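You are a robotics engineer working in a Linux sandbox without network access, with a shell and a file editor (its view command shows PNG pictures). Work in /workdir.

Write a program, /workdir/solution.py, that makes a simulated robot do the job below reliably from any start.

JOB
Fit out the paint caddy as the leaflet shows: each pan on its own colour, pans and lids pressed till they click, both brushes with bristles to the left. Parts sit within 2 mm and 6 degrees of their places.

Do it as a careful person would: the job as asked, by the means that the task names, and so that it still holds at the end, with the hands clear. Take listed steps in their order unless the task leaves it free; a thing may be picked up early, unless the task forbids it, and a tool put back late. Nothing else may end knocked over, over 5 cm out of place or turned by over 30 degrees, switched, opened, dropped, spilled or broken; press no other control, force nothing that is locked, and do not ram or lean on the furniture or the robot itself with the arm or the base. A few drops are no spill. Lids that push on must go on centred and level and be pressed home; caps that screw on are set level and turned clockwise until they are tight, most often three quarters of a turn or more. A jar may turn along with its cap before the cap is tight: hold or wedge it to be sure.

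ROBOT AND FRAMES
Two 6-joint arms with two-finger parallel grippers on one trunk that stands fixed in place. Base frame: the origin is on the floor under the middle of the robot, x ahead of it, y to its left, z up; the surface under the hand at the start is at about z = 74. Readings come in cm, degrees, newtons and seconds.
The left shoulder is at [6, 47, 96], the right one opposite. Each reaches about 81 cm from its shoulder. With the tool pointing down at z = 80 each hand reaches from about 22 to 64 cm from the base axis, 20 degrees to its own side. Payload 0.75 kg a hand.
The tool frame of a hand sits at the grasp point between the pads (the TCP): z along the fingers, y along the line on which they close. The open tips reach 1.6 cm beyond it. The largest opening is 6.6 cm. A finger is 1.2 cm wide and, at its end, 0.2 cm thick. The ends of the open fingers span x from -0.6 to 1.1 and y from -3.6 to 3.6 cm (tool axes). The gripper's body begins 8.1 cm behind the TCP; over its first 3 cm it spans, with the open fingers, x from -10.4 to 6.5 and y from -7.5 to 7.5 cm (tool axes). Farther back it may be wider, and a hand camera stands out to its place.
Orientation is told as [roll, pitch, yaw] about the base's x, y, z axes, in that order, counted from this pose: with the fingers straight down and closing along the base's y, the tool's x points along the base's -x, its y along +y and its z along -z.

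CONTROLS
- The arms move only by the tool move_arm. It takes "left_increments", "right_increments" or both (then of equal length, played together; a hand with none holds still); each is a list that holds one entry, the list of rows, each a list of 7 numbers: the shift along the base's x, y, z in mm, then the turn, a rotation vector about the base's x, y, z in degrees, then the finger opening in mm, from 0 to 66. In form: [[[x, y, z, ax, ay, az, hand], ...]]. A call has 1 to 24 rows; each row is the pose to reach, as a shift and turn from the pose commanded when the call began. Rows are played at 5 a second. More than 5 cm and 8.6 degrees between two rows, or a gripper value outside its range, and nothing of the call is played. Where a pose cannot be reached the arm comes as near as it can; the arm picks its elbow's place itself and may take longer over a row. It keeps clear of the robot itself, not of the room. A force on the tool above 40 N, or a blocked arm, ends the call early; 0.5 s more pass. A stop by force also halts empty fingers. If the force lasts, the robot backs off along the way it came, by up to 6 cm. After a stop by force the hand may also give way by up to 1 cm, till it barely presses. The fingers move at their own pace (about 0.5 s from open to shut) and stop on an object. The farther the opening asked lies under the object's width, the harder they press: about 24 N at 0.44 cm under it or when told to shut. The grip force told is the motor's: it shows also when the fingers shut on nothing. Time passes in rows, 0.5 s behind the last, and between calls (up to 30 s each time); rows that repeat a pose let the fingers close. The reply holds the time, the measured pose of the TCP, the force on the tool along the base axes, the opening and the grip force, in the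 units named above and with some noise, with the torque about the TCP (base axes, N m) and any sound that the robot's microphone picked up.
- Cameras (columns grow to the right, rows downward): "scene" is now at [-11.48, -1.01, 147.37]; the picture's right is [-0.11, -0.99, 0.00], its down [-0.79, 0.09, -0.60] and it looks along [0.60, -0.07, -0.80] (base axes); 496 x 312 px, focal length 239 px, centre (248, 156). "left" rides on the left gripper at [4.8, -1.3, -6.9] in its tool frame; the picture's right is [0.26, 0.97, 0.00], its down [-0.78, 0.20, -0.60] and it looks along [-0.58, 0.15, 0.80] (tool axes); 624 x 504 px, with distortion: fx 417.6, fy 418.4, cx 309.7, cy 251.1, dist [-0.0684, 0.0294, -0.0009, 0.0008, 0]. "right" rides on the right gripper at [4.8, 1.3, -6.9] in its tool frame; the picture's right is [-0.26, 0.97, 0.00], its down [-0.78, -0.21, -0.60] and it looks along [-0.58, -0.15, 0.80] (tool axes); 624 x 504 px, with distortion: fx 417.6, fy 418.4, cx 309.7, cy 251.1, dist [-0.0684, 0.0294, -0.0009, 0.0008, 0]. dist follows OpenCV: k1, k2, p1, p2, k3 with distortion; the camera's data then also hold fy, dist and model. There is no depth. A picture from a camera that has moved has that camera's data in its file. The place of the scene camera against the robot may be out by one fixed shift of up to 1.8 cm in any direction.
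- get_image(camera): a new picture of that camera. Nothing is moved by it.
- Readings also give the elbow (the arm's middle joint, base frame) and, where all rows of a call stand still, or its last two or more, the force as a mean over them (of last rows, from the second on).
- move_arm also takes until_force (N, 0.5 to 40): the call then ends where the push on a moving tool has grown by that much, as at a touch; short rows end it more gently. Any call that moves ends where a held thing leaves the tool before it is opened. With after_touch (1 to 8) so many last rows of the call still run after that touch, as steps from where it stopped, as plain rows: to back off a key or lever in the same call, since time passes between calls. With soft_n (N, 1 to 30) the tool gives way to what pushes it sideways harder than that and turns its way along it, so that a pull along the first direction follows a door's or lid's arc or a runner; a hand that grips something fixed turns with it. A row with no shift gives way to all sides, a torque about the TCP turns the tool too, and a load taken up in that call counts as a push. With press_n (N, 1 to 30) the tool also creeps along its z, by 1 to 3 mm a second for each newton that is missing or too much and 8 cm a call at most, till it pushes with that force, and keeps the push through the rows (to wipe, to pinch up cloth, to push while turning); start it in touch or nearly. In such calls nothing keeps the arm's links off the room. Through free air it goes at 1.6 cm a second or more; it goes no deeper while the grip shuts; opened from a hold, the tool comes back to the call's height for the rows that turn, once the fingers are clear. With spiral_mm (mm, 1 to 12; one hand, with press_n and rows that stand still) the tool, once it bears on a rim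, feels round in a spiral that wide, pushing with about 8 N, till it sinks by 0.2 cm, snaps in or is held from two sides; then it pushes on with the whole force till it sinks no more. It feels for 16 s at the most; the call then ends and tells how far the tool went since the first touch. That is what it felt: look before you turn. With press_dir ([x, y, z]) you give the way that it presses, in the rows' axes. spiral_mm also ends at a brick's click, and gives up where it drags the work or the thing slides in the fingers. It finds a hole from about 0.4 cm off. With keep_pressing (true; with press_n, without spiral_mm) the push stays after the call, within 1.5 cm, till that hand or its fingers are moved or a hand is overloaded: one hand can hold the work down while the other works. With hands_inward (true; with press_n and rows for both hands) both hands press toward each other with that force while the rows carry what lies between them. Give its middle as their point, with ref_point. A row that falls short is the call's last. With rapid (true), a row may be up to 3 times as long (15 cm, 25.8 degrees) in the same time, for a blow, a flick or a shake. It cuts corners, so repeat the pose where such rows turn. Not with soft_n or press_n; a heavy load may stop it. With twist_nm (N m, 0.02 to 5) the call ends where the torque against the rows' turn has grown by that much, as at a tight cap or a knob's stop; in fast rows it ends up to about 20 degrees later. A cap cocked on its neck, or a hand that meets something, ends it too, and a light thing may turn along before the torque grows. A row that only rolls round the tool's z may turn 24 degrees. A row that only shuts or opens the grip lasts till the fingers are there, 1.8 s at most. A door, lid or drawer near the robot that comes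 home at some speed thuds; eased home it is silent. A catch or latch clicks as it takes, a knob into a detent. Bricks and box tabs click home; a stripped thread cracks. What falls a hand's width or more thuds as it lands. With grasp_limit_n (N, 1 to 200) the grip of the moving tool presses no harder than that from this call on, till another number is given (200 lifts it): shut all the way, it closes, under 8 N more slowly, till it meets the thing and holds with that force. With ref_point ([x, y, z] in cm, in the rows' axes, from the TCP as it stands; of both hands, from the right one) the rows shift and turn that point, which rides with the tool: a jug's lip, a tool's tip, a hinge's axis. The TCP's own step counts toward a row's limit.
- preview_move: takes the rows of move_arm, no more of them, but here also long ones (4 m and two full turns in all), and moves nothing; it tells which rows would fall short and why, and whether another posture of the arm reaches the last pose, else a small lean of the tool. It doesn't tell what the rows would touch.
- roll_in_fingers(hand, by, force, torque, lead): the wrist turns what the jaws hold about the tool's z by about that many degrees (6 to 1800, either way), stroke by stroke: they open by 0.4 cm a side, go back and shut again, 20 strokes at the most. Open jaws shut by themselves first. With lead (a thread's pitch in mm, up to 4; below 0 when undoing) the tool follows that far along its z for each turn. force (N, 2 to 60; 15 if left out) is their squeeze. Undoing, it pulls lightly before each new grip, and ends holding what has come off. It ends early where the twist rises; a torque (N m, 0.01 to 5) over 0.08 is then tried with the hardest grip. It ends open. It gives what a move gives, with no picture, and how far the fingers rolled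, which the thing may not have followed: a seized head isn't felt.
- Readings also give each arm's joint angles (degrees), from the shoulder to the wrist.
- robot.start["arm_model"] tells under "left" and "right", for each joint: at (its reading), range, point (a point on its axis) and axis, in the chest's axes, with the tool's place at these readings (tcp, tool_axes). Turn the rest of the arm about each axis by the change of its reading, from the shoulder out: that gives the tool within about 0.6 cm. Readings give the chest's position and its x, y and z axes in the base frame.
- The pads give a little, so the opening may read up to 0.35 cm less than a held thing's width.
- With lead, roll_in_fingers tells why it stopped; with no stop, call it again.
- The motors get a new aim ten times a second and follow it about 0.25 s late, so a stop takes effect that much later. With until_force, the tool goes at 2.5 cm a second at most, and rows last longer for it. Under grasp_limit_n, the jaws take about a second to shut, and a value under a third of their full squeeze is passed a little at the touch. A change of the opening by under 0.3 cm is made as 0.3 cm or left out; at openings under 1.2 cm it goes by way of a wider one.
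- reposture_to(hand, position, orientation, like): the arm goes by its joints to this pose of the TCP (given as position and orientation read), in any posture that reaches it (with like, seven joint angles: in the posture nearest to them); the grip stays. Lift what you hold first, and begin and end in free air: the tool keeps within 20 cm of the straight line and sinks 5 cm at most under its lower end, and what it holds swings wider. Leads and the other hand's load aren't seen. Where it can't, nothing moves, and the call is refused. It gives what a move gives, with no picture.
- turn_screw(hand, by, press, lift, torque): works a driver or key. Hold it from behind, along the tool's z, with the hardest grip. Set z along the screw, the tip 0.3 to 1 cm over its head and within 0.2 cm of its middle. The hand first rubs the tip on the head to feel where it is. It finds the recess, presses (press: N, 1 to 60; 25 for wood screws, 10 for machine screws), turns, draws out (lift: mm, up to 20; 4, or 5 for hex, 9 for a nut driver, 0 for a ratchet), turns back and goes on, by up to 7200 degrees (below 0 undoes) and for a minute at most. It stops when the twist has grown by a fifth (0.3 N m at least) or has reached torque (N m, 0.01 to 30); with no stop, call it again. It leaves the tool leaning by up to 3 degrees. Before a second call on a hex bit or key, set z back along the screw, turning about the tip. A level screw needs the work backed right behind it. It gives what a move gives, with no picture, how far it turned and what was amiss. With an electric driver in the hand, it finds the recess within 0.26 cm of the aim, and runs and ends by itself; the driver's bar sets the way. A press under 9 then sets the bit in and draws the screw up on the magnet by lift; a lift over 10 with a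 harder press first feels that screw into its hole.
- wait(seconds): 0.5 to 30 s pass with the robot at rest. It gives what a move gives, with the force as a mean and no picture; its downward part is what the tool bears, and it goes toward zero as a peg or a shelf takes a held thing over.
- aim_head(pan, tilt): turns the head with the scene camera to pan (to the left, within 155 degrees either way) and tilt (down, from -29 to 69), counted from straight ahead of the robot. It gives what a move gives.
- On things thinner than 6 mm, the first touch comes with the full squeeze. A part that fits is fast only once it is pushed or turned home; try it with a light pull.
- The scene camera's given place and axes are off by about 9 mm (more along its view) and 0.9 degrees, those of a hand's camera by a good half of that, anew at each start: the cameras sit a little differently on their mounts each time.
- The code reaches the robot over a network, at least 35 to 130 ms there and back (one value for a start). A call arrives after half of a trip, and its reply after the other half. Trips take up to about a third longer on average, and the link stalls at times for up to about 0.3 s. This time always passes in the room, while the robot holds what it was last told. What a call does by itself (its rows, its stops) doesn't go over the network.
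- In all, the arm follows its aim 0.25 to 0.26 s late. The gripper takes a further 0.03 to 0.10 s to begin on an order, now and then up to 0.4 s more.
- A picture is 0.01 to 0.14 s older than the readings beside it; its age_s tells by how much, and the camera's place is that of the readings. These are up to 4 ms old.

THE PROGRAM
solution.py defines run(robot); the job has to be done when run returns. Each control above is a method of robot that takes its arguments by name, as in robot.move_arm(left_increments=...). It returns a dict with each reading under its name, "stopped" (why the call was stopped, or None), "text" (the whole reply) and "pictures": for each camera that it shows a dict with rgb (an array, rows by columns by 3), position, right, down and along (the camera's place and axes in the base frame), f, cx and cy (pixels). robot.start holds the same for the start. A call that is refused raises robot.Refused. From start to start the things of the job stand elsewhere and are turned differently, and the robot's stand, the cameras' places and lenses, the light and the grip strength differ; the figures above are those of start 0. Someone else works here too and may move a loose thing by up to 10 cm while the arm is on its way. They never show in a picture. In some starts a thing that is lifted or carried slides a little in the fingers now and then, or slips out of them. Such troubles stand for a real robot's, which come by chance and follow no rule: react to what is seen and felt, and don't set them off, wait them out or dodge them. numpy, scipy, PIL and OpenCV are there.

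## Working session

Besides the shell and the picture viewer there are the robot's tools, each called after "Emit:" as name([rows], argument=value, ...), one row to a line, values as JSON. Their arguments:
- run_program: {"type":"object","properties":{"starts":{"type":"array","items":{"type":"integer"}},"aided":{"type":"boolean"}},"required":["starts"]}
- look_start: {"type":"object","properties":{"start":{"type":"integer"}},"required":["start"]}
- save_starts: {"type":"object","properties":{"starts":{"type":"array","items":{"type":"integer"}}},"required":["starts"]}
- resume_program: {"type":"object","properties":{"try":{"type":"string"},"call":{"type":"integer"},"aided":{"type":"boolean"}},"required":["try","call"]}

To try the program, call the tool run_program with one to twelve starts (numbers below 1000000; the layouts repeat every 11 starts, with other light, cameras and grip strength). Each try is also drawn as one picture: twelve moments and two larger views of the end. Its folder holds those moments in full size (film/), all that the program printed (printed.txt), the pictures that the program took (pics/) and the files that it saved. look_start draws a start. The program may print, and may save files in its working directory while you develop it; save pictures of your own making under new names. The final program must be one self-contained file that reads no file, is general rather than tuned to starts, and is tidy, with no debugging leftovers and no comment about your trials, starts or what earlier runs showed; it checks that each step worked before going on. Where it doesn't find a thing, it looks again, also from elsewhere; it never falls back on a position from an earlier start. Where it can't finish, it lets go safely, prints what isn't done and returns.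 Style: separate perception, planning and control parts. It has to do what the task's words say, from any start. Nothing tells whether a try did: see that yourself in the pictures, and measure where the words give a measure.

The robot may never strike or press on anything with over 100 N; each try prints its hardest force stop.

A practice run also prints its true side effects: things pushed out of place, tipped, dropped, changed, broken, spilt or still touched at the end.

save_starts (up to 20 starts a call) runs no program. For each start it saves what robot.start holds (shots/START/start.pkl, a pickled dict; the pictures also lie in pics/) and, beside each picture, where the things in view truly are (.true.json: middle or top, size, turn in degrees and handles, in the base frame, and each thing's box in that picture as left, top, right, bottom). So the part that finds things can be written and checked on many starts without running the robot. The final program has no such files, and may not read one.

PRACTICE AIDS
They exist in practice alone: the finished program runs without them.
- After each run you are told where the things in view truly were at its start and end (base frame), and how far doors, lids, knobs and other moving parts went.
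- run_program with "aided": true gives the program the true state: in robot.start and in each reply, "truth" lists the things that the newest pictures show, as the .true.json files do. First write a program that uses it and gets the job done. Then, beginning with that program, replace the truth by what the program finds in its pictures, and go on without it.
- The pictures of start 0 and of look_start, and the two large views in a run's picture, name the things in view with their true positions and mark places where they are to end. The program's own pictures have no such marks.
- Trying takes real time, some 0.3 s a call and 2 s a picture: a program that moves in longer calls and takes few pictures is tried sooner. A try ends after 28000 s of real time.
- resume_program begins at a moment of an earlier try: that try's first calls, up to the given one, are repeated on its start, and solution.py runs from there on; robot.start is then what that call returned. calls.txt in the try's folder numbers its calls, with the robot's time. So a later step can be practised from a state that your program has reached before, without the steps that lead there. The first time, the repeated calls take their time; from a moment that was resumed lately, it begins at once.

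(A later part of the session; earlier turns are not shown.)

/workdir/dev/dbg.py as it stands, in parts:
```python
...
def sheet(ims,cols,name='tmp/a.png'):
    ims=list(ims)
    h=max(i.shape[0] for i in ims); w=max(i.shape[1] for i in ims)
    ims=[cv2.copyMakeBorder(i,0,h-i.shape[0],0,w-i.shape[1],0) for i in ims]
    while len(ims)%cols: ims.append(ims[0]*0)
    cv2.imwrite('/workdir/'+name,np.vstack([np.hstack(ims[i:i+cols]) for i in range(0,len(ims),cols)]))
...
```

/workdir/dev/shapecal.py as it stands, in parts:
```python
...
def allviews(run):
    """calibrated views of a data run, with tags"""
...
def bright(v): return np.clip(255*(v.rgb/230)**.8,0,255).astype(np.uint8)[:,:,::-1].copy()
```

```bash
cd /workdir && cat src/f_arm.py src/g_views.py solution.py
```

```text
# ======================================================================================
# Control: the arms
# ======================================================================================

JOINTS = [0, 1, 3, 4, 5, 6]
BASE, SHOULDER, ELBOW, SWIVEL, PITCH, ROLL = range(6)
PLAY = np.array([0.08, 0.72, 0.3, 0.05, 0.07, 0.05])    # how far friction lets each joint trail its command
STIFFNESS = np.array([2.4, 2.4, 2.4, 1.1, 1.1, 1.1])    # N m for a degree
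WRIST_TO_TOOL = 20.0
ROWS_PER_CALL = 24
WIDE_OPEN = 6.6


class Trouble(Exception):
    """A step could not be done."""


class Chain:
    """An arm's six joints: from their angles to the tool's pose and back."""

    def __init__(self, start, side):
        model = start["arm_model"][side]
        chest = pose(start["chest position"], np.array(start["chest axes"]).T)
        self.zero = np.array(model["at"])[JOINTS]
        self.limits = np.array(model["range"])[JOINTS]
        self.points = carry(chest, np.array(model["point"])[JOINTS])
        self.axes = unit(np.array(model["axis"])[JOINTS] @ chest[:3, :3].T)
        self.tool = chest @ pose(model["tcp"], np.array(model["tool_axes"]).T)
        self.tool[:3, :3] = Rotation.from_matrix(self.tool[:3, :3]).as_matrix()
        self.shoulder = self.points[1]

    def links(self, angles):
        turns = turn(self.axes * (angles - self.zero)[:, None])
        links = [np.eye(4)]
        for rotation, point in zip(turns, self.points):
            links.append(links[-1] @ pose(point - rotation @ point, rotation))
        return np.array(links)

    def forward(self, angles):
        return self.links(angles)[-1] @ self.tool

    def motion(self, angles, point=(0, 0, 0)):
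        """The tool's pose, and the shift of a point of it and its turn for a degree of each joint."""
        links = self.links(angles)
        tool = links[-1] @ self.tool
        axes = np.einsum("nij,nj->ni", links[:-1, :3, :3], self.axes)
        points = np.einsum("nij,nj->ni", links[:-1, :3, :3], self.points) + links[:-1, :3, 3]
        return tool, np.c_[np.cross(axes, carry(tool, point) - points) * np.pi / 180, axes].T

    def solve(self, goal, seed):
        """The angles nearest to the seed that give this pose, or None."""
        angles = np.array(seed, float)
        for _ in range(50):
            tool, jacobian = self.motion(angles)
            miss = gap(tool, goal)
            if np.abs(miss).max() < 1e-4:
                return angles
            step = np.linalg.solve(jacobian.T @ jacobian + 1e-5 * np.eye(6), jacobian.T @ miss)
            angles += step * min(1.0, 25 / np.abs(step).max())
        return None

    def posture(self, goal):
        """The angles, elbow up and clear of the joints' ends, for a pose with the fingers pointing downward."""
        wrist = goal[:3, 3] - WRIST_TO_TOOL * goal[:3, 2] - self.shoulder
        if not 18 < np.linalg.norm(wrist) < 59.9:
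            return None
        bearing = np.degrees(np.arctan2(wrist[1], wrist[0]))
        way = np.sign(self.axes[0, 2])
        roll = wrapped(bearing - yaw_of(goal[:3, :3] @ TOOL_DOWN))
        angles = self.solve(goal, [way * bearing, 30, 80, 0, 70, way * roll])
        if angles is None:
            return None
        angles = wrapped(angles)
        inside = (angles > self.limits[:, 0] + 5) & (angles < self.limits[:, 1] - 5)
        return angles if inside.all() and angles[2] > 22 and angles[4] > 12 else None


class Arm:
    """Moves one arm and takes its camera's pictures. Poses are true ones, as far as the arm is calibrated."""

    def __init__(self, robot, side):
        self.robot, self.side = robot, side
        self.chain = Chain(robot.start, side)
        self.take_reading(robot.start)
        self.command = self.read_angles
        self.offsets = np.zeros(6)      # true angles less those read
        self.bias = np.zeros(6)         # what a command needs beyond its aim and the play
        self.way = np.zeros(6)          # the way each joint last went
        self.opening = WIDE_OPEN
        self.sounds = ""
        picture = robot.start["pictures"][side]
        self.white = table_colour(picture["rgb"])
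        self.read_mount = inverse(self.chain.forward(self.read_angles)) @ camera_pose(picture)
        self.mount = self.read_mount
        self.finger_margin = 22

    def take_reading(self, reply):
        self.reply = reply
        rotation = Rotation.from_euler("xyz", reply[self.side + "_orientation"], degrees=True).as_matrix() @ TOOL_DOWN
        rough = np.array(reply[self.side + "_joint angles"])[JOINTS]
        exact = self.chain.solve(pose(reply[self.side + "_position"], rotation), rough)
        self.read_angles = rough if exact is None else exact
        self.width = reply[self.side + "_grip_width"]

    @property
    def angles(self):
        return self.read_angles + self.offsets

    @property
    def pose(self):
        return self.chain.forward(self.angles)

    def reaches(self, goal):
        return self.chain.posture(goal) is not None

    def flex(self, force, torque=(0, 0, 0), point=(0, 0, 0)):
        """How far the commands must lie beyond the joints for a point of the tool to push like this."""
        jacobian = self.chain.motion(self.angles, point)[1]
        return (jacobian[:3].T @ force * 1.8 / np.pi + jacobian[3:].T @ torque) / STIFFNESS

    def look(self):
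        picture = self.robot.get_image(camera=self.side)["pictures"][self.side]
        view = View(picture, self.white)
        angles = self.chain.solve(view.pose @ inverse(self.read_mount), self.read_angles)
        view.read_angles = self.read_angles if angles is None else angles
        view.tool = self.chain.forward(view.read_angles + self.offsets)
        view.pose = view.tool @ self.mount
        for hull in finger_hulls(self.width):
            view.blank(carry(view.tool, hull), self.finger_margin)
        return view

    def play(self, commands, **options):
        """Sends these joint commands as the rows of one call."""
        origin = self.chain.forward(self.command)
        steps = [gap(origin, self.chain.forward(command)) for command in commands]
        rows = [[float(v) for v in (*step[:3] * 10, *step[3:], self.opening * 10)] for step in steps]
        self.take_reading(self.robot.move_arm(**{self.side + "_increments": [rows]}, **options))
        self.command = commands[-1]
        self.sounds += self.reply["text"]
        if self.reply["stopped"]:
            wrench = (-np.array(self.reply[self.side + name]) for name in ("_wrist_force", "_ft_torque"))
            self.command = self.read_angles + np.clip(self.flex(*wrench, (0, 0, -WRIST_TO_TOOL)), -2, 2)
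        return not self.reply["stopped"]

    def follow(self, path, opening=None, **options):
        """Goes through these joint angles; each command leads its joint by the play that friction takes up."""
        self.opening = self.opening if opening is None else opening
        commands, anchor = [], self.angles
        for angles in path:
            turned = np.abs(angles - anchor) > 0.2 * PLAY
            self.way = np.where(turned, np.sign(angles - anchor), self.way)
            anchor = np.where(turned, angles, anchor)
            commands.append(angles - self.offsets + self.bias + self.way * PLAY)
        commands = self.in_steps(commands, 2.9 if options.get("rapid") else 0.97)
        parts = np.array_split(commands, int(np.ceil(len(commands) / ROWS_PER_CALL)))
        return all(self.play(part, **options) for part in parts)

    def in_steps(self, commands, limit):
        """The commands, with more put between those that lie farther apart than a row may."""
        out = [self.command]
        for command in commands:
            step = gap(self.chain.forward(out[-1]), self.chain.forward(command))
            size = max(np.linalg.norm(step[:3]) / 5.0, np.linalg.norm(step[3:]) / 8.6) / limit
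            out += list(np.linspace(out[-1], command, 2 if size < 1 else int(1.3 * size) + 2)[1:])
        return np.array(out[1:])

    def path_to(self, goal, angles, stride, swing=7.0):
        """Joint angles along a straight line to the goal, with the tool turning as its joints allow."""
        start, last = self.chain.forward(angles), self.chain.posture(goal)
        if last is None:
            raise Trouble(f"the {self.side} arm cannot reach {goal[:3, 3].round(1)}")
        turns = [self.chain.forward(a) for a in np.linspace(angles, last, 7)]
        turning = max(np.linalg.norm(gap(a, b)[3:]) for a, b in zip(turns, turns[1:])) * 6
        count = int(np.ceil(max(np.linalg.norm(gap(start, goal)[:3]) / stride, turning / swing, 1)))
        path = []
        for share in np.arange(1, count + 1) / count:
            plain = angles + (last - angles) * share
            tool = self.chain.forward(plain)
            line = start[:3, 3] + (goal[:3, 3] - start[:3, 3]) * share
            outward = np.linalg.norm((line - self.chain.shoulder)[:2]) > 24
            exact = self.chain.solve(pose(line if outward else np.r_[tool[:2, 3], line[2]], tool[:3, :3]), plain)
            path.append(plain if exact is None or np.abs(exact - plain).max() > 60 else exact)
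        return path

    def move(self, *legs, opening=None):
        """Goes along straight lines; a leg is a goal and the cm to go in each row."""
        path = [self.angles]
        for goal, stride in legs:
            path += self.path_to(goal, path[-1], stride, 18.0 if stride > 4.5 else 7.0)
        if not self.follow(path[1:], opening, rapid=True):
            raise Trouble(f"the {self.side} arm was stopped on its way: {self.reply['stopped']}")

    def steer(self, goal, point=(0, 0, 0), rows=2, bearing=False):
        """A small step that brings a point of the tool to where the goal pose has it, and the tool to its yaw.

        The elbow rests and the shoulder alone sets the height, so that a light push on the work lasts through it.
        """
        joints = [BASE, SHOULDER, PITCH, ROLL]
        tool, jacobian = self.chain.motion(self.angles, point)
        miss = np.r_[carry(goal, point) - carry(tool, point), gap(tool, goal)[5]]
        aim = self.angles
        aim[joints] += np.linalg.solve(jacobian[[0, 1, 2, 5]][:, joints], miss)
        self.way[[ELBOW, SWIVEL]] = 0
        if not self.follow([aim] * rows):
            raise Trouble(f"the {self.side} arm was stopped: {self.reply['stopped']}")
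        left = np.clip(aim - self.angles, -0.6, 0.6)
        if bearing:
            left[SHOULDER] = 0
        self.bias = np.clip(self.bias + 0.5 * left, -1.2, 1.2)

    def set_opening(self, opening, **options):
        self.opening = opening
        self.play([self.command], **options)

# ======================================================================================
# Planning: where to look from
# ======================================================================================

TRAVEL_Z = 85.0
BETWEEN_TIPS = np.array([0.4, 0.0, 1.6])
WORK_AREA = np.array([(18.0, -62.0), (77.0, 64.0)])


def bearing_from(arm, point):
    return np.degrees(np.arctan2(*(np.asarray(point)[:2] - arm.chain.shoulder[:2])[::-1]))


def parking_pose(arm):
    return hand_pose(arm.chain.shoulder + (25, 0.1 * arm.chain.shoulder[1], 4), 0)


def view_pose(arm, target, distance, swing=0.0, lean=(0, 0)):
    """The tool's pose for seeing the target between the fingertips.

    Swing turns the tool from the way out from its shoulder; lean tips the fingers to the left and outward.
    """
    bearing = bearing_from(arm, target)
    tool = hand_pose((0, 0, 0), bearing + swing, turn([0, 0, bearing]) @ [lean[0], -lean[1], 0])
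    eye = arm.mount[:3, 3]
    return shifted(tool, target - carry(tool, eye + distance * unit(BETWEEN_TIPS - eye)))


def in_free_air(arm, tool, lowest=TRAVEL_Z - 1):
    """Whether the hand keeps above the things, off the robot's platform and short of the leaflet."""
    return tool[2, 3] >= lowest and 23 <= tool[0, 3] <= 60 and arm.reaches(tool)


def calibration_poses(arm, caddy, count, rng):
    """Poses that show the caddy from postures as unlike each other as may be."""
    poses, features = [], []
    for _ in range(500):
        target = carry(caddy, (rng.uniform(-11, 3), rng.uniform(-1, 5), 0))
        tool = view_pose(arm, target, rng.uniform(17, 36), rng.uniform(-125, 125), (rng.uniform(-18, 18), rng.uniform(-12, 32)))
        if len(poses) < 60 and tool[2, 3] < 100 and in_free_air(arm, tool):
            poses.append(tool)
            features.append(arm.chain.posture(tool) / [40, 30, 30, 14, 16, 45])
    features = np.array(features)
    chosen = [int(np.abs(features[:, ROLL]).argmin())]
    while len(chosen) < min(count, len(poses)):
        chosen.append(int(np.linalg.norm(features[:, None] - features[chosen], axis=2).min(1).argmax()))
    return [poses[k] for k in sorted(chosen, key=lambda k: features[k, ROLL])]


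def well_seen(view, points):
    """Which points of the table a view shows, with room round them, from near and steeply enough."""
    sight = view.eye - points
    distance = np.linalg.norm(sight, axis=1)
    seen = (distance < 56) & (sight[:, 2] > 0.62 * distance)
    for offset in heading(np.arange(4) * 90.0) * 2.5:
        seen &= view.shows(view.project(points + offset))
    return seen


def survey_poses(arm, sample_view, points, rng):
    """A few poses whose pictures together show the points, as far as the arm can show them."""
    poses, cover = [], []
    for _ in range(700):
        target = points[rng.integers(len(points))]
        tool = view_pose(arm, target, rng.uniform(38, 48), rng.normal(0, 50), (0, rng.uniform(-20, 15)))
        if len(poses) < 200 and in_free_air(arm, tool):
            poses.append(tool)
            cover.append(well_seen(sample_view.seen_from(tool @ arm.mount), points))
    chosen, unseen = [], np.ones(len(points), bool)
    while poses:
        gains = (np.array(cover) & unseen).sum(1)
        if gains.max() < max(1, 0.006 * len(points)):
            break
        chosen.append(poses[gains.argmax()])
        unseen &= ~cover[gains.argmax()]
    return shortest_tour(arm, chosen)


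def shortest_tour(arm, poses):
    left, tour, angles = [(arm.chain.posture(tool), tool) for tool in poses], [], arm.angles
    while left:
        angles, tool = left.pop(int(np.argmin([np.abs((other - angles) * [2, 2, 1, 1, 1, 1]).max() for other, _ in left])))
        tour.append(tool)
    return tour


def table_points(low, high, spacing=3.0):
    xs, ys = np.meshgrid(np.arange(low[0], high[0] + 0.1, spacing), np.arange(low[1], high[1] + 0.1, spacing))
    return np.c_[xs.ravel(), ys.ravel(), np.full(xs.size, TABLE_Z + 1)]


import sys,time; sys.path.insert(0,'/workdir/dev')
from xp import *
def run(robot):
    robot=Log(robot); arms=L,R=[Arm(robot,k) for k in('left','right')]; rng=np.random.default_rng(0); known={}
    def note(tag):
        o=robot.log[-1][2]; o['tag']=tag
        for t in o.get('truth',[]): known[(t['name'],round(t['centre'][0]),round(t['centre'][1]))]=t
    try:
        for a in arms: a.move((parking_pose(a),9))
        robot.aim_head(pan=0,tilt=55); p=robot.get_image(camera='scene')['pictures']['scene']; note('scene')
        C=search_caddy(View(p,table_colour(p['rgb'])))[0]; sights=[]
        for a in arms:
            guess=None; own=[]
            for T in calibration_poses(a,C,7,rng):
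                a.move((T,9)); v=a.look(); note('calib')
                f=sight_caddy(v,search_caddy(v)[0] if guess is None else guess)
                if f: own.append((a,v,f)); guess,d=calibrate([a],own,f.pose if guess is None else guess)
                print(a.side,f and (round(f.share,2),f.count),d,end='; ')
            sights+=own; C,d=calibrate(arms,sights,C); a.finger_margin=6
            print('\n',C[:2,3],yaw_of(C),d,a.offsets,gap(a.read_mount,a.mount))
            sg=1 if a is L else -1
            for T in survey_poses(a,v,table_points((20,0 if a is L else -60),(76,62 if a is L else 2)),rng):
                a.move((T,9)); a.look(); note('survey')
            for name in (['white','black','gold'] if a is L else ['cup','dish','lid','brush']):
                ts=sorted([t for t in known.values() if name in t['name'] and (name!='cup' or 'lid' not in t['name'])],key=lambda t:np.linalg.norm(t['centre']-a.chain.shoulder))
                if not ts: continue
                for dist,sw in (((16,0),) if a is L else ((19,-40),(15,30))):
                    for lean in range(0,45,5):
                        T=view_pose(a,np.array(ts[0]['centre']),dist+(4 if name=='brush' else 0),sw,(0,lean))
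                        if a.reaches(T) and T[2,3]>80: a.move((shifted(a.pose,[0,0,0]),9),(T,9)); a.look(); note('close '+name); break
            a.move((parking_pose(a),9))
        pickle.dump(([(a.offsets,a.mount) for a in arms],C,list(known.values())),open('cal.pkl','wb'))
    finally: robot.save()
```

```bash
cd /workdir && cat dev/lib.py dev/xp.py dev/dbg.py dev/shapecal.py; ls runs runs/017_start12 runs/017_start12/pics | head -120
```

```text
import numpy as np, pickle, time
from scipy.spatial.transform import Rotation as Rot
R0=np.diag([-1.,1,-1])
def rpy(o): return Rot.from_euler('xyz',o,degrees=True).as_matrix()@R0
def rv(v): return Rot.from_rotvec(v,degrees=True).as_matrix()
def Rz(a): return rv([0,0,a])
class Log:
    """wraps robot, logs all calls"""
    def __init__(s,robot): s.r=robot; s.start=robot.start; s.Refused=robot.Refused; s.log=[('start',{},robot.start)]
    def __getattr__(s,n):
        def f(**kw):
            t=time.time(); o=getattr(s.r,n)(**kw); o['real']=(t,time.time()); s.log.append((n,kw,o)); return o
        return f
    def save(s): pickle.dump(s.log,open('log.pkl','wb'))
class Kin:
    def __init__(s,start,side):
        m=start['arm_model'][side]; idx=[0,1,3,4,5,6]
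        C=np.array(start['chest axes']).T; c=np.array(start['chest position'])
        s.q0=np.array(m['at'])[idx]; s.rng=np.array(m['range'])[idx]
        s.pt=np.array(m['point'])[idx]@C.T+c; s.ax=np.array(m['axis'])[idx]@C.T
        s.ax/=np.linalg.norm(s.ax,axis=1)[:,None]
        s.p0=C@np.array(m['tcp'])+c; s.R0=Rot.from_matrix(C@np.array(m['tool_axes']).T).as_matrix()
    def fk(s,q,jac=False):
        R=np.eye(3); t=np.zeros(3); A=[];P=[]
        for i in range(6):
            A.append(R@s.ax[i]); P.append(R@s.pt[i]+t)
            Ri=rv(s.ax[i]*(q[i]-s.q0[i])); t=t+R@(s.pt[i]-Ri@s.pt[i]); R=R@Ri
        p=R@s.p0+t; Rt=R@s.R0
        if not jac: return p,Rt
        A=np.array(A);P=np.array(P)
        return p,Rt,np.vstack([np.cross(A,p-P).T*np.pi/180,A.T])
    def ik(s,p,R,q):
        q=np.array(q,float)
        for it in range(60):
            pp,RR,J=s.fk(q,True)
            e=np.r_[p-pp,Rot.from_matrix(R@RR.T).as_rotvec(degrees=True)]
            if np.abs(e).max()<1e-5: break
            d=np.linalg.solve(J.T@J+1e-5*np.eye(6),J.T@e); q+=d*min(1,15/np.abs(d).max())
        return q,np.abs(e).max()
class Arm:
    def __init__(s,robot,side):
        s.r=robot; s.side=side; s.last=robot.start; s.kin=Kin(robot.start,side)
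        s.p=np.array(robot.start[side+'_position']); s.R=rpy(robot.start[side+'_orientation']); s.g=66; s.quiet=False
    @property
    def pos(s): return np.array(s.last[s.side+'_position'])
    @property
    def rot(s): return rpy(s.last[s.side+'_orientation'])
    @property
    def q(s): return np.array(s.last[s.side+'_joint angles'])[[0,1,3,4,5,6]]
    def go(s,p=None,R=None,g=None,n=None,hold=0,step=3.5,**kw):
        p=s.p if p is None else np.array(p,float); R=s.R if R is None else R
        g=s.g if g is None else g
        d=p-s.p; r=Rot.from_matrix(R@s.R.T).as_rotvec(degrees=True)
        n=n or int(max(1,np.ceil(np.linalg.norm(d)/step),np.ceil(np.linalg.norm(r)/8)))
        rows=[[*(d*10*(i+1)/n),*(r*(i+1)/n),g] for i in range(n)]
        rows+= [rows[-1]]*hold
        rows=[[float(x) for x in r] for r in rows]
        l=s.last=s.r.move_arm(**{s.side+'_increments':[rows]},**kw)
        s.p=p; s.R=R; s.g=g
        if isinstance(s.r,Log): l['cmd']=(s.side,p.copy(),R.copy())
        extra=[x for x in l['text'].split('\n') if not x.startswith(('t:','left_','right_','chest','head','left joints','right joints'))]
        if not s.quiet or extra: print(s.side,'cmd',p.round(2),'read',l[s.side+'_position'],l[s.side+'_orientation'],'F',l[s.side+'_wrist_force'],'w',l[s.side+'_grip_width'],l['stopped'],extra)
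        return l
    def pic(s):
        return s.r.get_image(camera=s.side)

class Arm2(Arm):
    """joint dead band compensated"""
    BAND=np.array([0.15,0.85,0.5,0.2,0.2,0.17])
    def __init__(s,robot,side):
        super().__init__(robot,side); s.c=np.zeros(6); s.band=s.BAND.copy(); s.upd()
    def upd(s):
        s.qr=s.kin.ik(s.pos,s.rot,s.q)[0]; s.qc=s.kin.ik(s.p,s.R,s.qr)[0]
    def to(s,p=None,R=None,g=None,n=None,hold=0,step=3.5,dead=0.02,learn=True,**kw):
        p=s.pos if p is None else np.array(p,float); R=s.rot if R is None else R; g=s.g if g is None else g
        p0,R0_=s.pos,s.rot; d=p-p0; r=Rot.from_matrix(R@R0_.T).as_rotvec(degrees=True)
        n=n or int(max(1,np.ceil(np.linalg.norm(d)/step),np.ceil(np.linalg.norm(r)/5.5)))
        if n>22:
            s.to(p0+d/2,rv(r/2)@R0_,g,step=step); return s.to(p,R,g,step=step,hold=hold,**kw)
        q=s.qr.copy(); lead=np.clip(s.qc+s.c-s.qr,-s.band,s.band); rows=[]; sg=np.zeros(6)
        for k in range(1,n+1):
            qn,e=s.kin.ik(p0+d*k/n,rv(r*k/n)@R0_,q)
            if e>0.01: print('IK fail',e)
            mv=np.abs(qn-q)>dead/n; sg=np.where(mv,np.sign(qn-q),sg); lead=np.where(mv,sg*s.band,lead); q=qn
            pc,Rc=s.kin.fk(q-s.c+lead)
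            rows.append([float(x) for x in(*((pc-s.p)*10),*Rot.from_matrix(Rc@s.R.T).as_rotvec(degrees=True),g)])
        rows+=[rows[-1]]*hold
        q0=s.qr.copy()
        l=s.last=s.r.move_arm(**{s.side+'_increments':[rows]},**kw)
        s.p,s.R,s.g=pc,Rc,g; s.upd(); l['cmd']=(s.side,pc,Rc); l['aim']=(p,R)
        if learn and not l['stopped']:
            e=s.qr-s.qc; moved=(s.qr-q0)*sg>0.06
            moved|=np.abs(s.qr-q0)>1
            s.c=np.where(moved,e+sg*s.band,np.clip(s.c,e-s.band,e+s.band))
            stuck=(~moved)&(sg!=0); s.c=np.where(stuck,e+sg*s.band,s.c)
        extra=[x for x in l['text'].split('\n') if not x.startswith(('t:','left_','right_','chest','head','left joints','right joints'))]
        if not s.quiet or extra: print(s.side,'aim',p.round(2),'err mm',((s.pos-p)*10).round(1),'deg',Rot.from_matrix(s.rot@R.T).as_rotvec(degrees=True).round(1),'dq',(q-q0).round(2),'qe',(s.qr-q).round(2),'F',l[s.side+'_wrist_force'],'w',l[s.side+'_grip_width'],l['stopped'],extra)
        return l
def truth(o,name):
    return [t for t in o.get('truth',[]) if name in t['name']]
"""experiment helpers"""
import sys; sys.path.insert(0,'/workdir/dev')
from core import *
import pickle
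from lib import Log, truth
np.set_printoptions(precision=2,suppress=True,linewidth=220)
def extra(o): return [x for x in o['text'].split('\n') if not x.startswith(('t:','left_','right_','chest','head','left joints','right joints'))]
def tpose(t,z=None): return flat_pose(t['centre'][0],t['centre'][1],t['foot_top_z'][0] if z is None else z,t['yaw'])
def settle(arm,T,n=2,tol=.1,**kw):
    arm.move(T,**kw)
    for i in range(n):
        if np.linalg.norm(gap(arm.pose,T)[:3])<tol: break
        arm.move(T)
    return gap(arm.pose,T)
def resumed(robot,run):
    s=dict(pickle.load(open(f'/workdir/runs/{run}/log.pkl','rb'))[0][2]); now=robot.start
    robot=Log(robot); robot.start=s; robot.log[0]=('start',{},s); arms=[Arm(robot,k) for k in('left','right')]
    for a in arms: a.take_reading(now); a.opening=6.6 if a.width>6.4 else 0
    return robot,arms
def show(tag,arm,name=None,ref=None):
    o=arm.reply; s=arm.side; t=''
    if name:
        tt=truth(o,name)
        t=[(x['centre'],x['yaw'],x['tilt'],x['foot_top_z']) for x in tt+truth(o,'caddy')]
    print(tag,'t',o['t'],'pose',(arm.pose[:3,3] if ref is None else gap(ref,arm.pose)),'F',o[s+'_wrist_force'],'w',o[s+'_grip_width'],o['stopped'],extra(o),t)
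from core import *
import pickle
np.set_printoptions(precision=2,suppress=True,linewidth=220)
def draw(view,shape,T,k=1.5,crop=None,col=(0,255,0),im=None):
    if im is None:
        im=np.clip(view.rgb,0,255).astype(np.uint8).copy(); im[view.clear==0]=im[view.clear==0]//2+np.uint8([0,0,50])
        im=cv2.resize(im,None,fx=k,fy=k,interpolation=cv2.INTER_CUBIC)[:,:,::-1].copy()
    if shape is not None:
        e=shape(carry(inverse(T),view.eye)).moved(T)
        if len(e.points):
            px,n=edge_lines(view,e); off,ok=find_edges(view,e,px,n,2); sh=view.shows(px)
            for p,o,f,s in zip(px,off,ok,sh):
                if np.abs(p).max()<5000: cv2.circle(im,tuple((((p+.5)*k-.5)*16).round().astype(int)),16,(255,255,0) if not s else col if f and abs(o)<1.2 else (0,0,255),-1,cv2.LINE_AA,4)
    return im
def sheet(ims,cols,name='tmp/a.png'):
    ims=list(ims)
    h=max(i.shape[0] for i in ims); w=max(i.shape[1] for i in ims)
    ims=[cv2.copyMakeBorder(i,0,h-i.shape[0],0,w-i.shape[1],0) for i in ims]
    while len(ims)%cols: ims.append(ims[0]*0)
    cv2.imwrite('/workdir/'+name,np.vstack([np.hstack(ims[i:i+cols]) for i in range(0,len(ims),cols)]))
def toolpose(o,side): return pose(o[side+'_position'],Rotation.from_euler('xyz',o[side+'_orientation'],degrees=True).as_matrix()@TOOL_DOWN)
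from xp import *
from dbg import draw, sheet
import core
class Fake:
    def __init__(s,log): s.start=log[0][2]; s.pic=None
    def get_image(s,camera): return s.pic
def views(run,side,idx=None,cal=None):
    log=pickle.load(open(f'/workdir/runs/{run}/log.pkl','rb')); r=Fake(log); arm=Arm(r,side); out={}
    if cal is not None: arm.offsets,arm.mount=cal[:2]
    for i,(n,kw,o) in enumerate(log[1:],1):
        if n=='get_image':
            if kw['camera']==side and (idx is None or i in idx): r.pic=o; out[i]=arm.look(); out[i].width=arm.width; out[i].truth=o.get('truth')
        elif 'left_position' in o: arm.take_reading(o)
    return arm,out
def shapecal(make,params,items,prior,reaches=(6,4,3,2,2),pprior=.3):
    """make(p,eye,tag)->Edges with constant count for a fixed eye; items=[(view,pose,tag)]"""
    keys=list(params); p0=np.array([params[k] for k in keys],float); p=p0.copy(); Ts=[T for _,T,_ in items]
    for reach in reaches:
        data=[]
        for (v,_,tag),T in zip(items,Ts):
            eye=carry(inverse(T),v.eye); e=make(dict(zip(keys,p)),eye,tag); px,n=edge_lines(v,e.moved(T)); off,ok=find_edges(v,e,px,n,reach); ok&=v.shows(px)
            dP=[]
            for k in range(len(p)):
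                pp=p.copy(); pp[k]+=1e-5; e2=make(dict(zip(keys,pp)),eye,tag); dP.append((e2.points-e.points)[ok]/1e-5 if len(e2.points)==len(e.points) else e.points[ok]*0)
            data.append((e.points[ok],np.array(dP),(px+off[:,None]*n)[ok],n[ok]))
        def res(x):
            r=[]
            for i,((v,T0,tag),T,(P,dP,tg,n)) in enumerate(zip(items,Ts,data)):
                TT=advanced(T,x[len(p)+6*i:len(p)+6*i+6]); r.append(((v.project(carry(TT,P+np.tensordot(x[:len(p)],dP,1)))-tg)*n).sum(1)); r.append(gap(T0,TT)/prior)
            return np.r_[np.concatenate(r),(p+x[:len(p)]-p0)/pprior]
        r=least_squares(res,np.zeros(len(p)+6*len(Ts)),loss='cauchy',f_scale=max(.5,reach/4)); x=r.x
        p=p+x[:len(p)]; Ts=[advanced(T,x[len(p)+6*i:len(p)+6*i+6]) for i,T in enumerate(Ts)]
        print(reach,{k:round(float(a),3) for k,a in zip(keys,p)},'med',np.median(np.abs(r.fun)).round(2))
    return dict(zip(keys,p)),Ts
def crop(v,shape,T,k=2.2,size=(470,340),at=None):
    im=draw(v,shape,T,k); p=(v.project([T[:3,3] if at is None else carry(T,at)])[0]+.5)*k
    return cv2.warpAffine(im,np.array([[1,0,round(size[0]/2-p[0])],[0,1,round(size[1]/2-p[1])]],float),size)
def allviews(run):
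    """calibrated views of a data run, with tags"""
    log=pickle.load(open(f'/workdir/runs/{run}/log.pkl','rb')); cal,C,known=pickle.load(open(f'/workdir/runs/{run}/cal.pkl','rb')); out=[]
    r=Fake(log); arms={s:Arm(r,s) for s in('left','right')}
    for a,c in zip(arms.values(),cal): a.offsets,a.mount=c; a.finger_margin=6
    for i,(n,kw,o) in enumerate(log[1:],1):
        if n=='get_image' and kw['camera']!='scene':
            r.pic=o; a=arms[kw['camera']]; v=a.look(); v.truth=o.get('truth'); v.tag=o.get('tag',''); v.index=i; v.side=a.side; v.width=a.width; out.append(v)
        elif 'left_position' in o:
            for a in arms.values(): a.take_reading(o)
    return out,C,known
def bright(v): return np.clip(255*(v.rgb/230)**.8,0,255).astype(np.uint8)[:,:,::-1].copy()
runs:
002_start1
003_start0
004_start0
005_start0
006_start0
008_start9
009_start9
010_start9
011_start9
012_start9
013_start9
014_start9
015_start9
016_start9
017_start12
017_start13
017_start14

runs/017_start12:
cal.pkl
calls.txt
film
film.png
log.pkl
pics
printed.txt
solution.py

runs/017_start12/pics:
000_left.json
000_left.png
000_right.json
000_right.png
000_scene.json
000_scene.png
004_scene.json
004_scene.png
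006_left.json
006_left.png
008_left.json
008_left.png
011_left.json
011_left.png
013_left.json
013_left.png
015_left.json
015_left.png
018_left.json
018_left.png
020_left.json
020_left.png
022_left.json
022_left.png
025_left.json
025_left.png
027_left.json
027_left.png
029_left.json
029_left.png
031_left.json
031_left.png
034_left.json
034_left.png
036_left.json
036_left.png
038_left.json
038_left.png
041_left.json
041_left.png
044_right.json
044_right.png
047_right.json
047_right.png
049_right.json
049_right.png
051_right.json
051_right.png
054_right.json
054_right.png
056_right.json
056_right.png
058_right.json
058_right.png
061_right.json
061_right.png
063_right.json
063_right.png
065_right.json
065_right.png
067_right.json
067_right.png
070_right.json
070_right.png
072_right.json
072_right.png
074_right.json
074_right.png
077_right.json
077_right.png
079_right.json
079_right.png
081_right.json
081_right.png
084_right.json
084_right.png
086_right.json
086_right.png
088_right.json
088_right.png
091_right.json
091_right.png
093_right.json
093_right.png
```

View /workdir/start0/pics/000_scene.png

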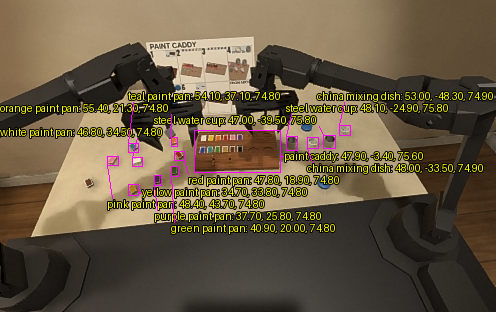

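```bash
cd /workdir && cat > tmp/t.py <<'E'
import sys; sys.path.insert(0,'dev')
from shapecal import *
vs,C,known=allviews('runs/017_start12'[5:])
print([(v.index,v.tag) for v in vs])
s=[v for v in vs if v.tag=='survey']
sheet([bright(v) for v in (s[1],s[3],s[5],s[9],s[11],s[13])],3)
for t in known: print(t)
E
python tmp/t.py | cut -c1-260
```

```text
[(6, 'calib'), (8, 'calib'), (10, 'calib'), (12, 'calib'), (14, 'calib'), (16, 'calib'), (18, 'calib'), (20, 'survey'), (22, 'survey'), (24, 'survey'), (26, 'survey'), (28, 'survey'), (30, 'survey'), (32, 'close white'), (34, 'close black'), (36, 'close gold')Traceback (most recent call last):
  File "/workdir/tmp/t.py", line 6, in <module>
    sheet([bright(v) for v in (s[1],s[3],s[5],s[9],s[11],s[13])],3)
                                                         ~^^^^
IndexError: list index out of range
```

View /workdir/tmp/a.png

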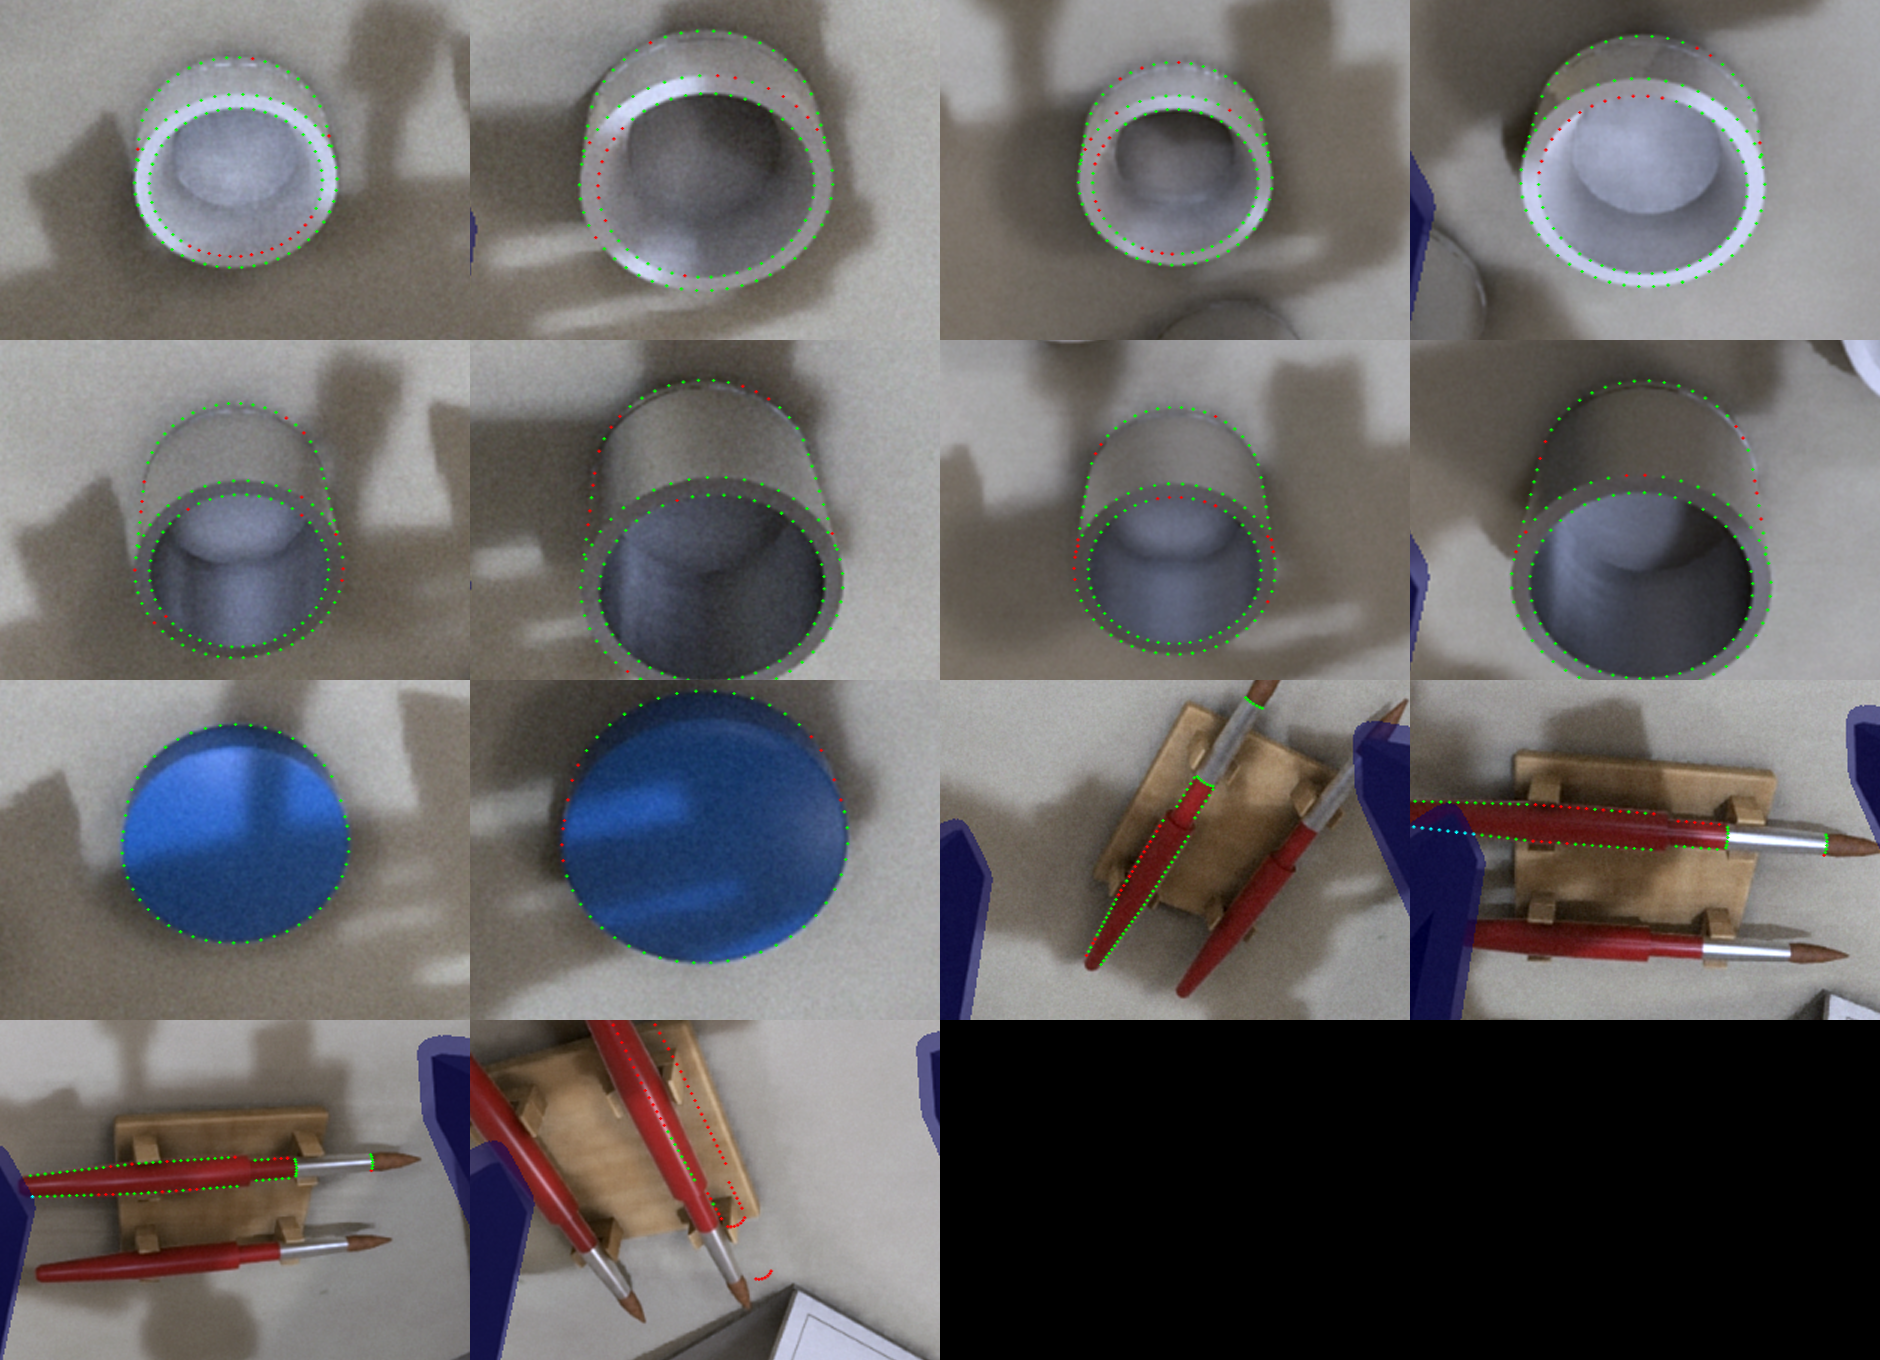

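```bash
cd /workdir && cat > tmp/t.py <<'E'
import sys; sys.path.insert(0,'dev')
from shapecal import *
vs,C,known=allviews('017_start12')
s=[v for v in vs if v.tag=='survey']; print(len(s))
sheet([bright(v) for v in (s[1],s[3],s[5],s[7],s[9],s[11])],3)
for t in known: print(t)
E
python tmp/t.py | cut -c1-260
```

```text
13
{'name': 'paint caddy', 'centre': [47.5, -4.2, 75.6], 'size': [31.2, 18.5, 3.2], 'yaw': -82.0, 'tilt': 0, 'foot_top_z': [74.0, 77.1]}
{'name': 'steel water cup', 'centre': [65.2, -5.4, 75.8], 'size': [4.0, 4.0, 3.6], 'yaw': 20.0, 'tilt': 0, 'foot_top_z': [74.0, 77.6]}
{'name': 'china mixing dish', 'centre': [51.0, -45.1, 74.9], 'size': [4.0, 4.0, 1.8], 'yaw': 88.0, 'tilt': 0, 'foot_top_z': [74.0, 75.8]}
{'name': 'pocket brush', 'centre': [66.8, -31.8, 76.0], 'size': [1.2, 1.2, 15.0], 'yaw': -158.0, 'tilt': 90, 'foot_top_z': [75.4, 76.6]}
{'name': 'steel water cup', 'centre': [40.8, -45.3, 75.8], 'size': [4.0, 4.0, 3.6], 'yaw': -96.0, 'tilt': 0, 'foot_top_z': [74.0, 77.6]}
{'name': 'china mixing dish', 'centre': [63.2, -48.4, 74.9], 'size': [4.0, 4.0, 1.8], 'yaw': -156.0, 'tilt': 0, 'foot_top_z': [74.0, 75.8]}
{'name': 'pocket brush', 'centre': [70.9, -30.0, 76.0], 'size': [1.2, 1.2, 15.0], 'yaw': -158.0, 'tilt': 90, 'foot_top_z': [75.4, 76.6]}
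{'name': 'white paint pan', 'centre': [52.7, 41.8, 74.8], 'size': [2.0, 3.2, 1.6], 'yaw': -75.0, 'tilt': 0, 'foot_top_z': [74.0, 75.5]}
{'name': 'yellow paint pan', 'centre': [36.9, 32.4, 74.8], 'size': [2.0, 3.2, 1.6], 'yaw': 85.0, 'tilt': 0, 'foot_top_z': [74.0, 75.5]}
{'name': 'orange paint pan', 'centre': [59.8, 28.2, 74.8], 'size': [2.0, 3.2, 1.6], 'yaw': -119.0, 'tilt': 0, 'foot_top_z': [74.0, 75.5]}
{'name': 'red paint pan', 'centre': [58.0, 19.5, 74.8], 'size': [2.0, 3.2, 1.6], 'yaw': -74.0, 'tilt': 0, 'foot_top_z': [74.0, 75.5]}
{'name': 'pink paint pan', 'centre': [60.2, 34.7, 74.8], 'size': [2.0, 3.2, 1.6], 'yaw': -60.0, 'tilt': 0, 'foot_top_z': [74.0, 75.5]}
{'name': 'purple paint pan', 'centre': [33.5, 16.8, 74.8], 'size': [2.0, 3.2, 1.6], 'yaw': 35.0, 'tilt': 0, 'foot_top_z': [74.0, 75.5]}
{'name': 'blue paint pan', 'centre': [46.5, 28.0, 74.8], 'size': [2.0, 3.2, 1.6], 'yaw': 141.0, 'tilt': 0, 'foot_top_z': [74.0, 75.5]}
{'name': 'teal paint pan', 'centre': [68.2, 25.9, 74.8], 'size': [2.0, 3.2, 1.6], 'yaw': 145.0, 'tilt': 0, 'foot_top_z': [74.0, 75.5]}
{'name': 'green paint pan', 'centre': [52.4, 23.2, 74.8], 'size': [2.0, 3.2, 1.6], 'yaw': -156.0, 'tilt': 0, 'foot_top_z': [74.0, 75.5]}
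{'name': 'brown paint pan', 'centre': [47.9, 42.4, 74.8], 'size': [2.0, 3.2, 1.6], 'yaw': -16.0, 'tilt': 0, 'foot_top_z': [74.0, 75.5]}
{'name': 'black paint pan', 'centre': [40.3, 20.3, 74.8], 'size': [2.0, 3.2, 1.6], 'yaw': -112.0, 'tilt': 0, 'foot_top_z': [74.0, 75.5]}
{'name': 'water cup lid', 'centre': [42.7, -30.6, 74.6], 'size': [4.7, 4.7, 1.2], 'yaw': 174.0, 'tilt': 0, 'foot_top_z': [74.0, 75.1]}
{'name': 'gold paint pan', 'centre': [63.3, 8.4, 74.8], 'size': [2.0, 3.2, 1.6], 'yaw': 140.0, 'tilt': 0, 'foot_top_z': [74.0, 75.5]}
```

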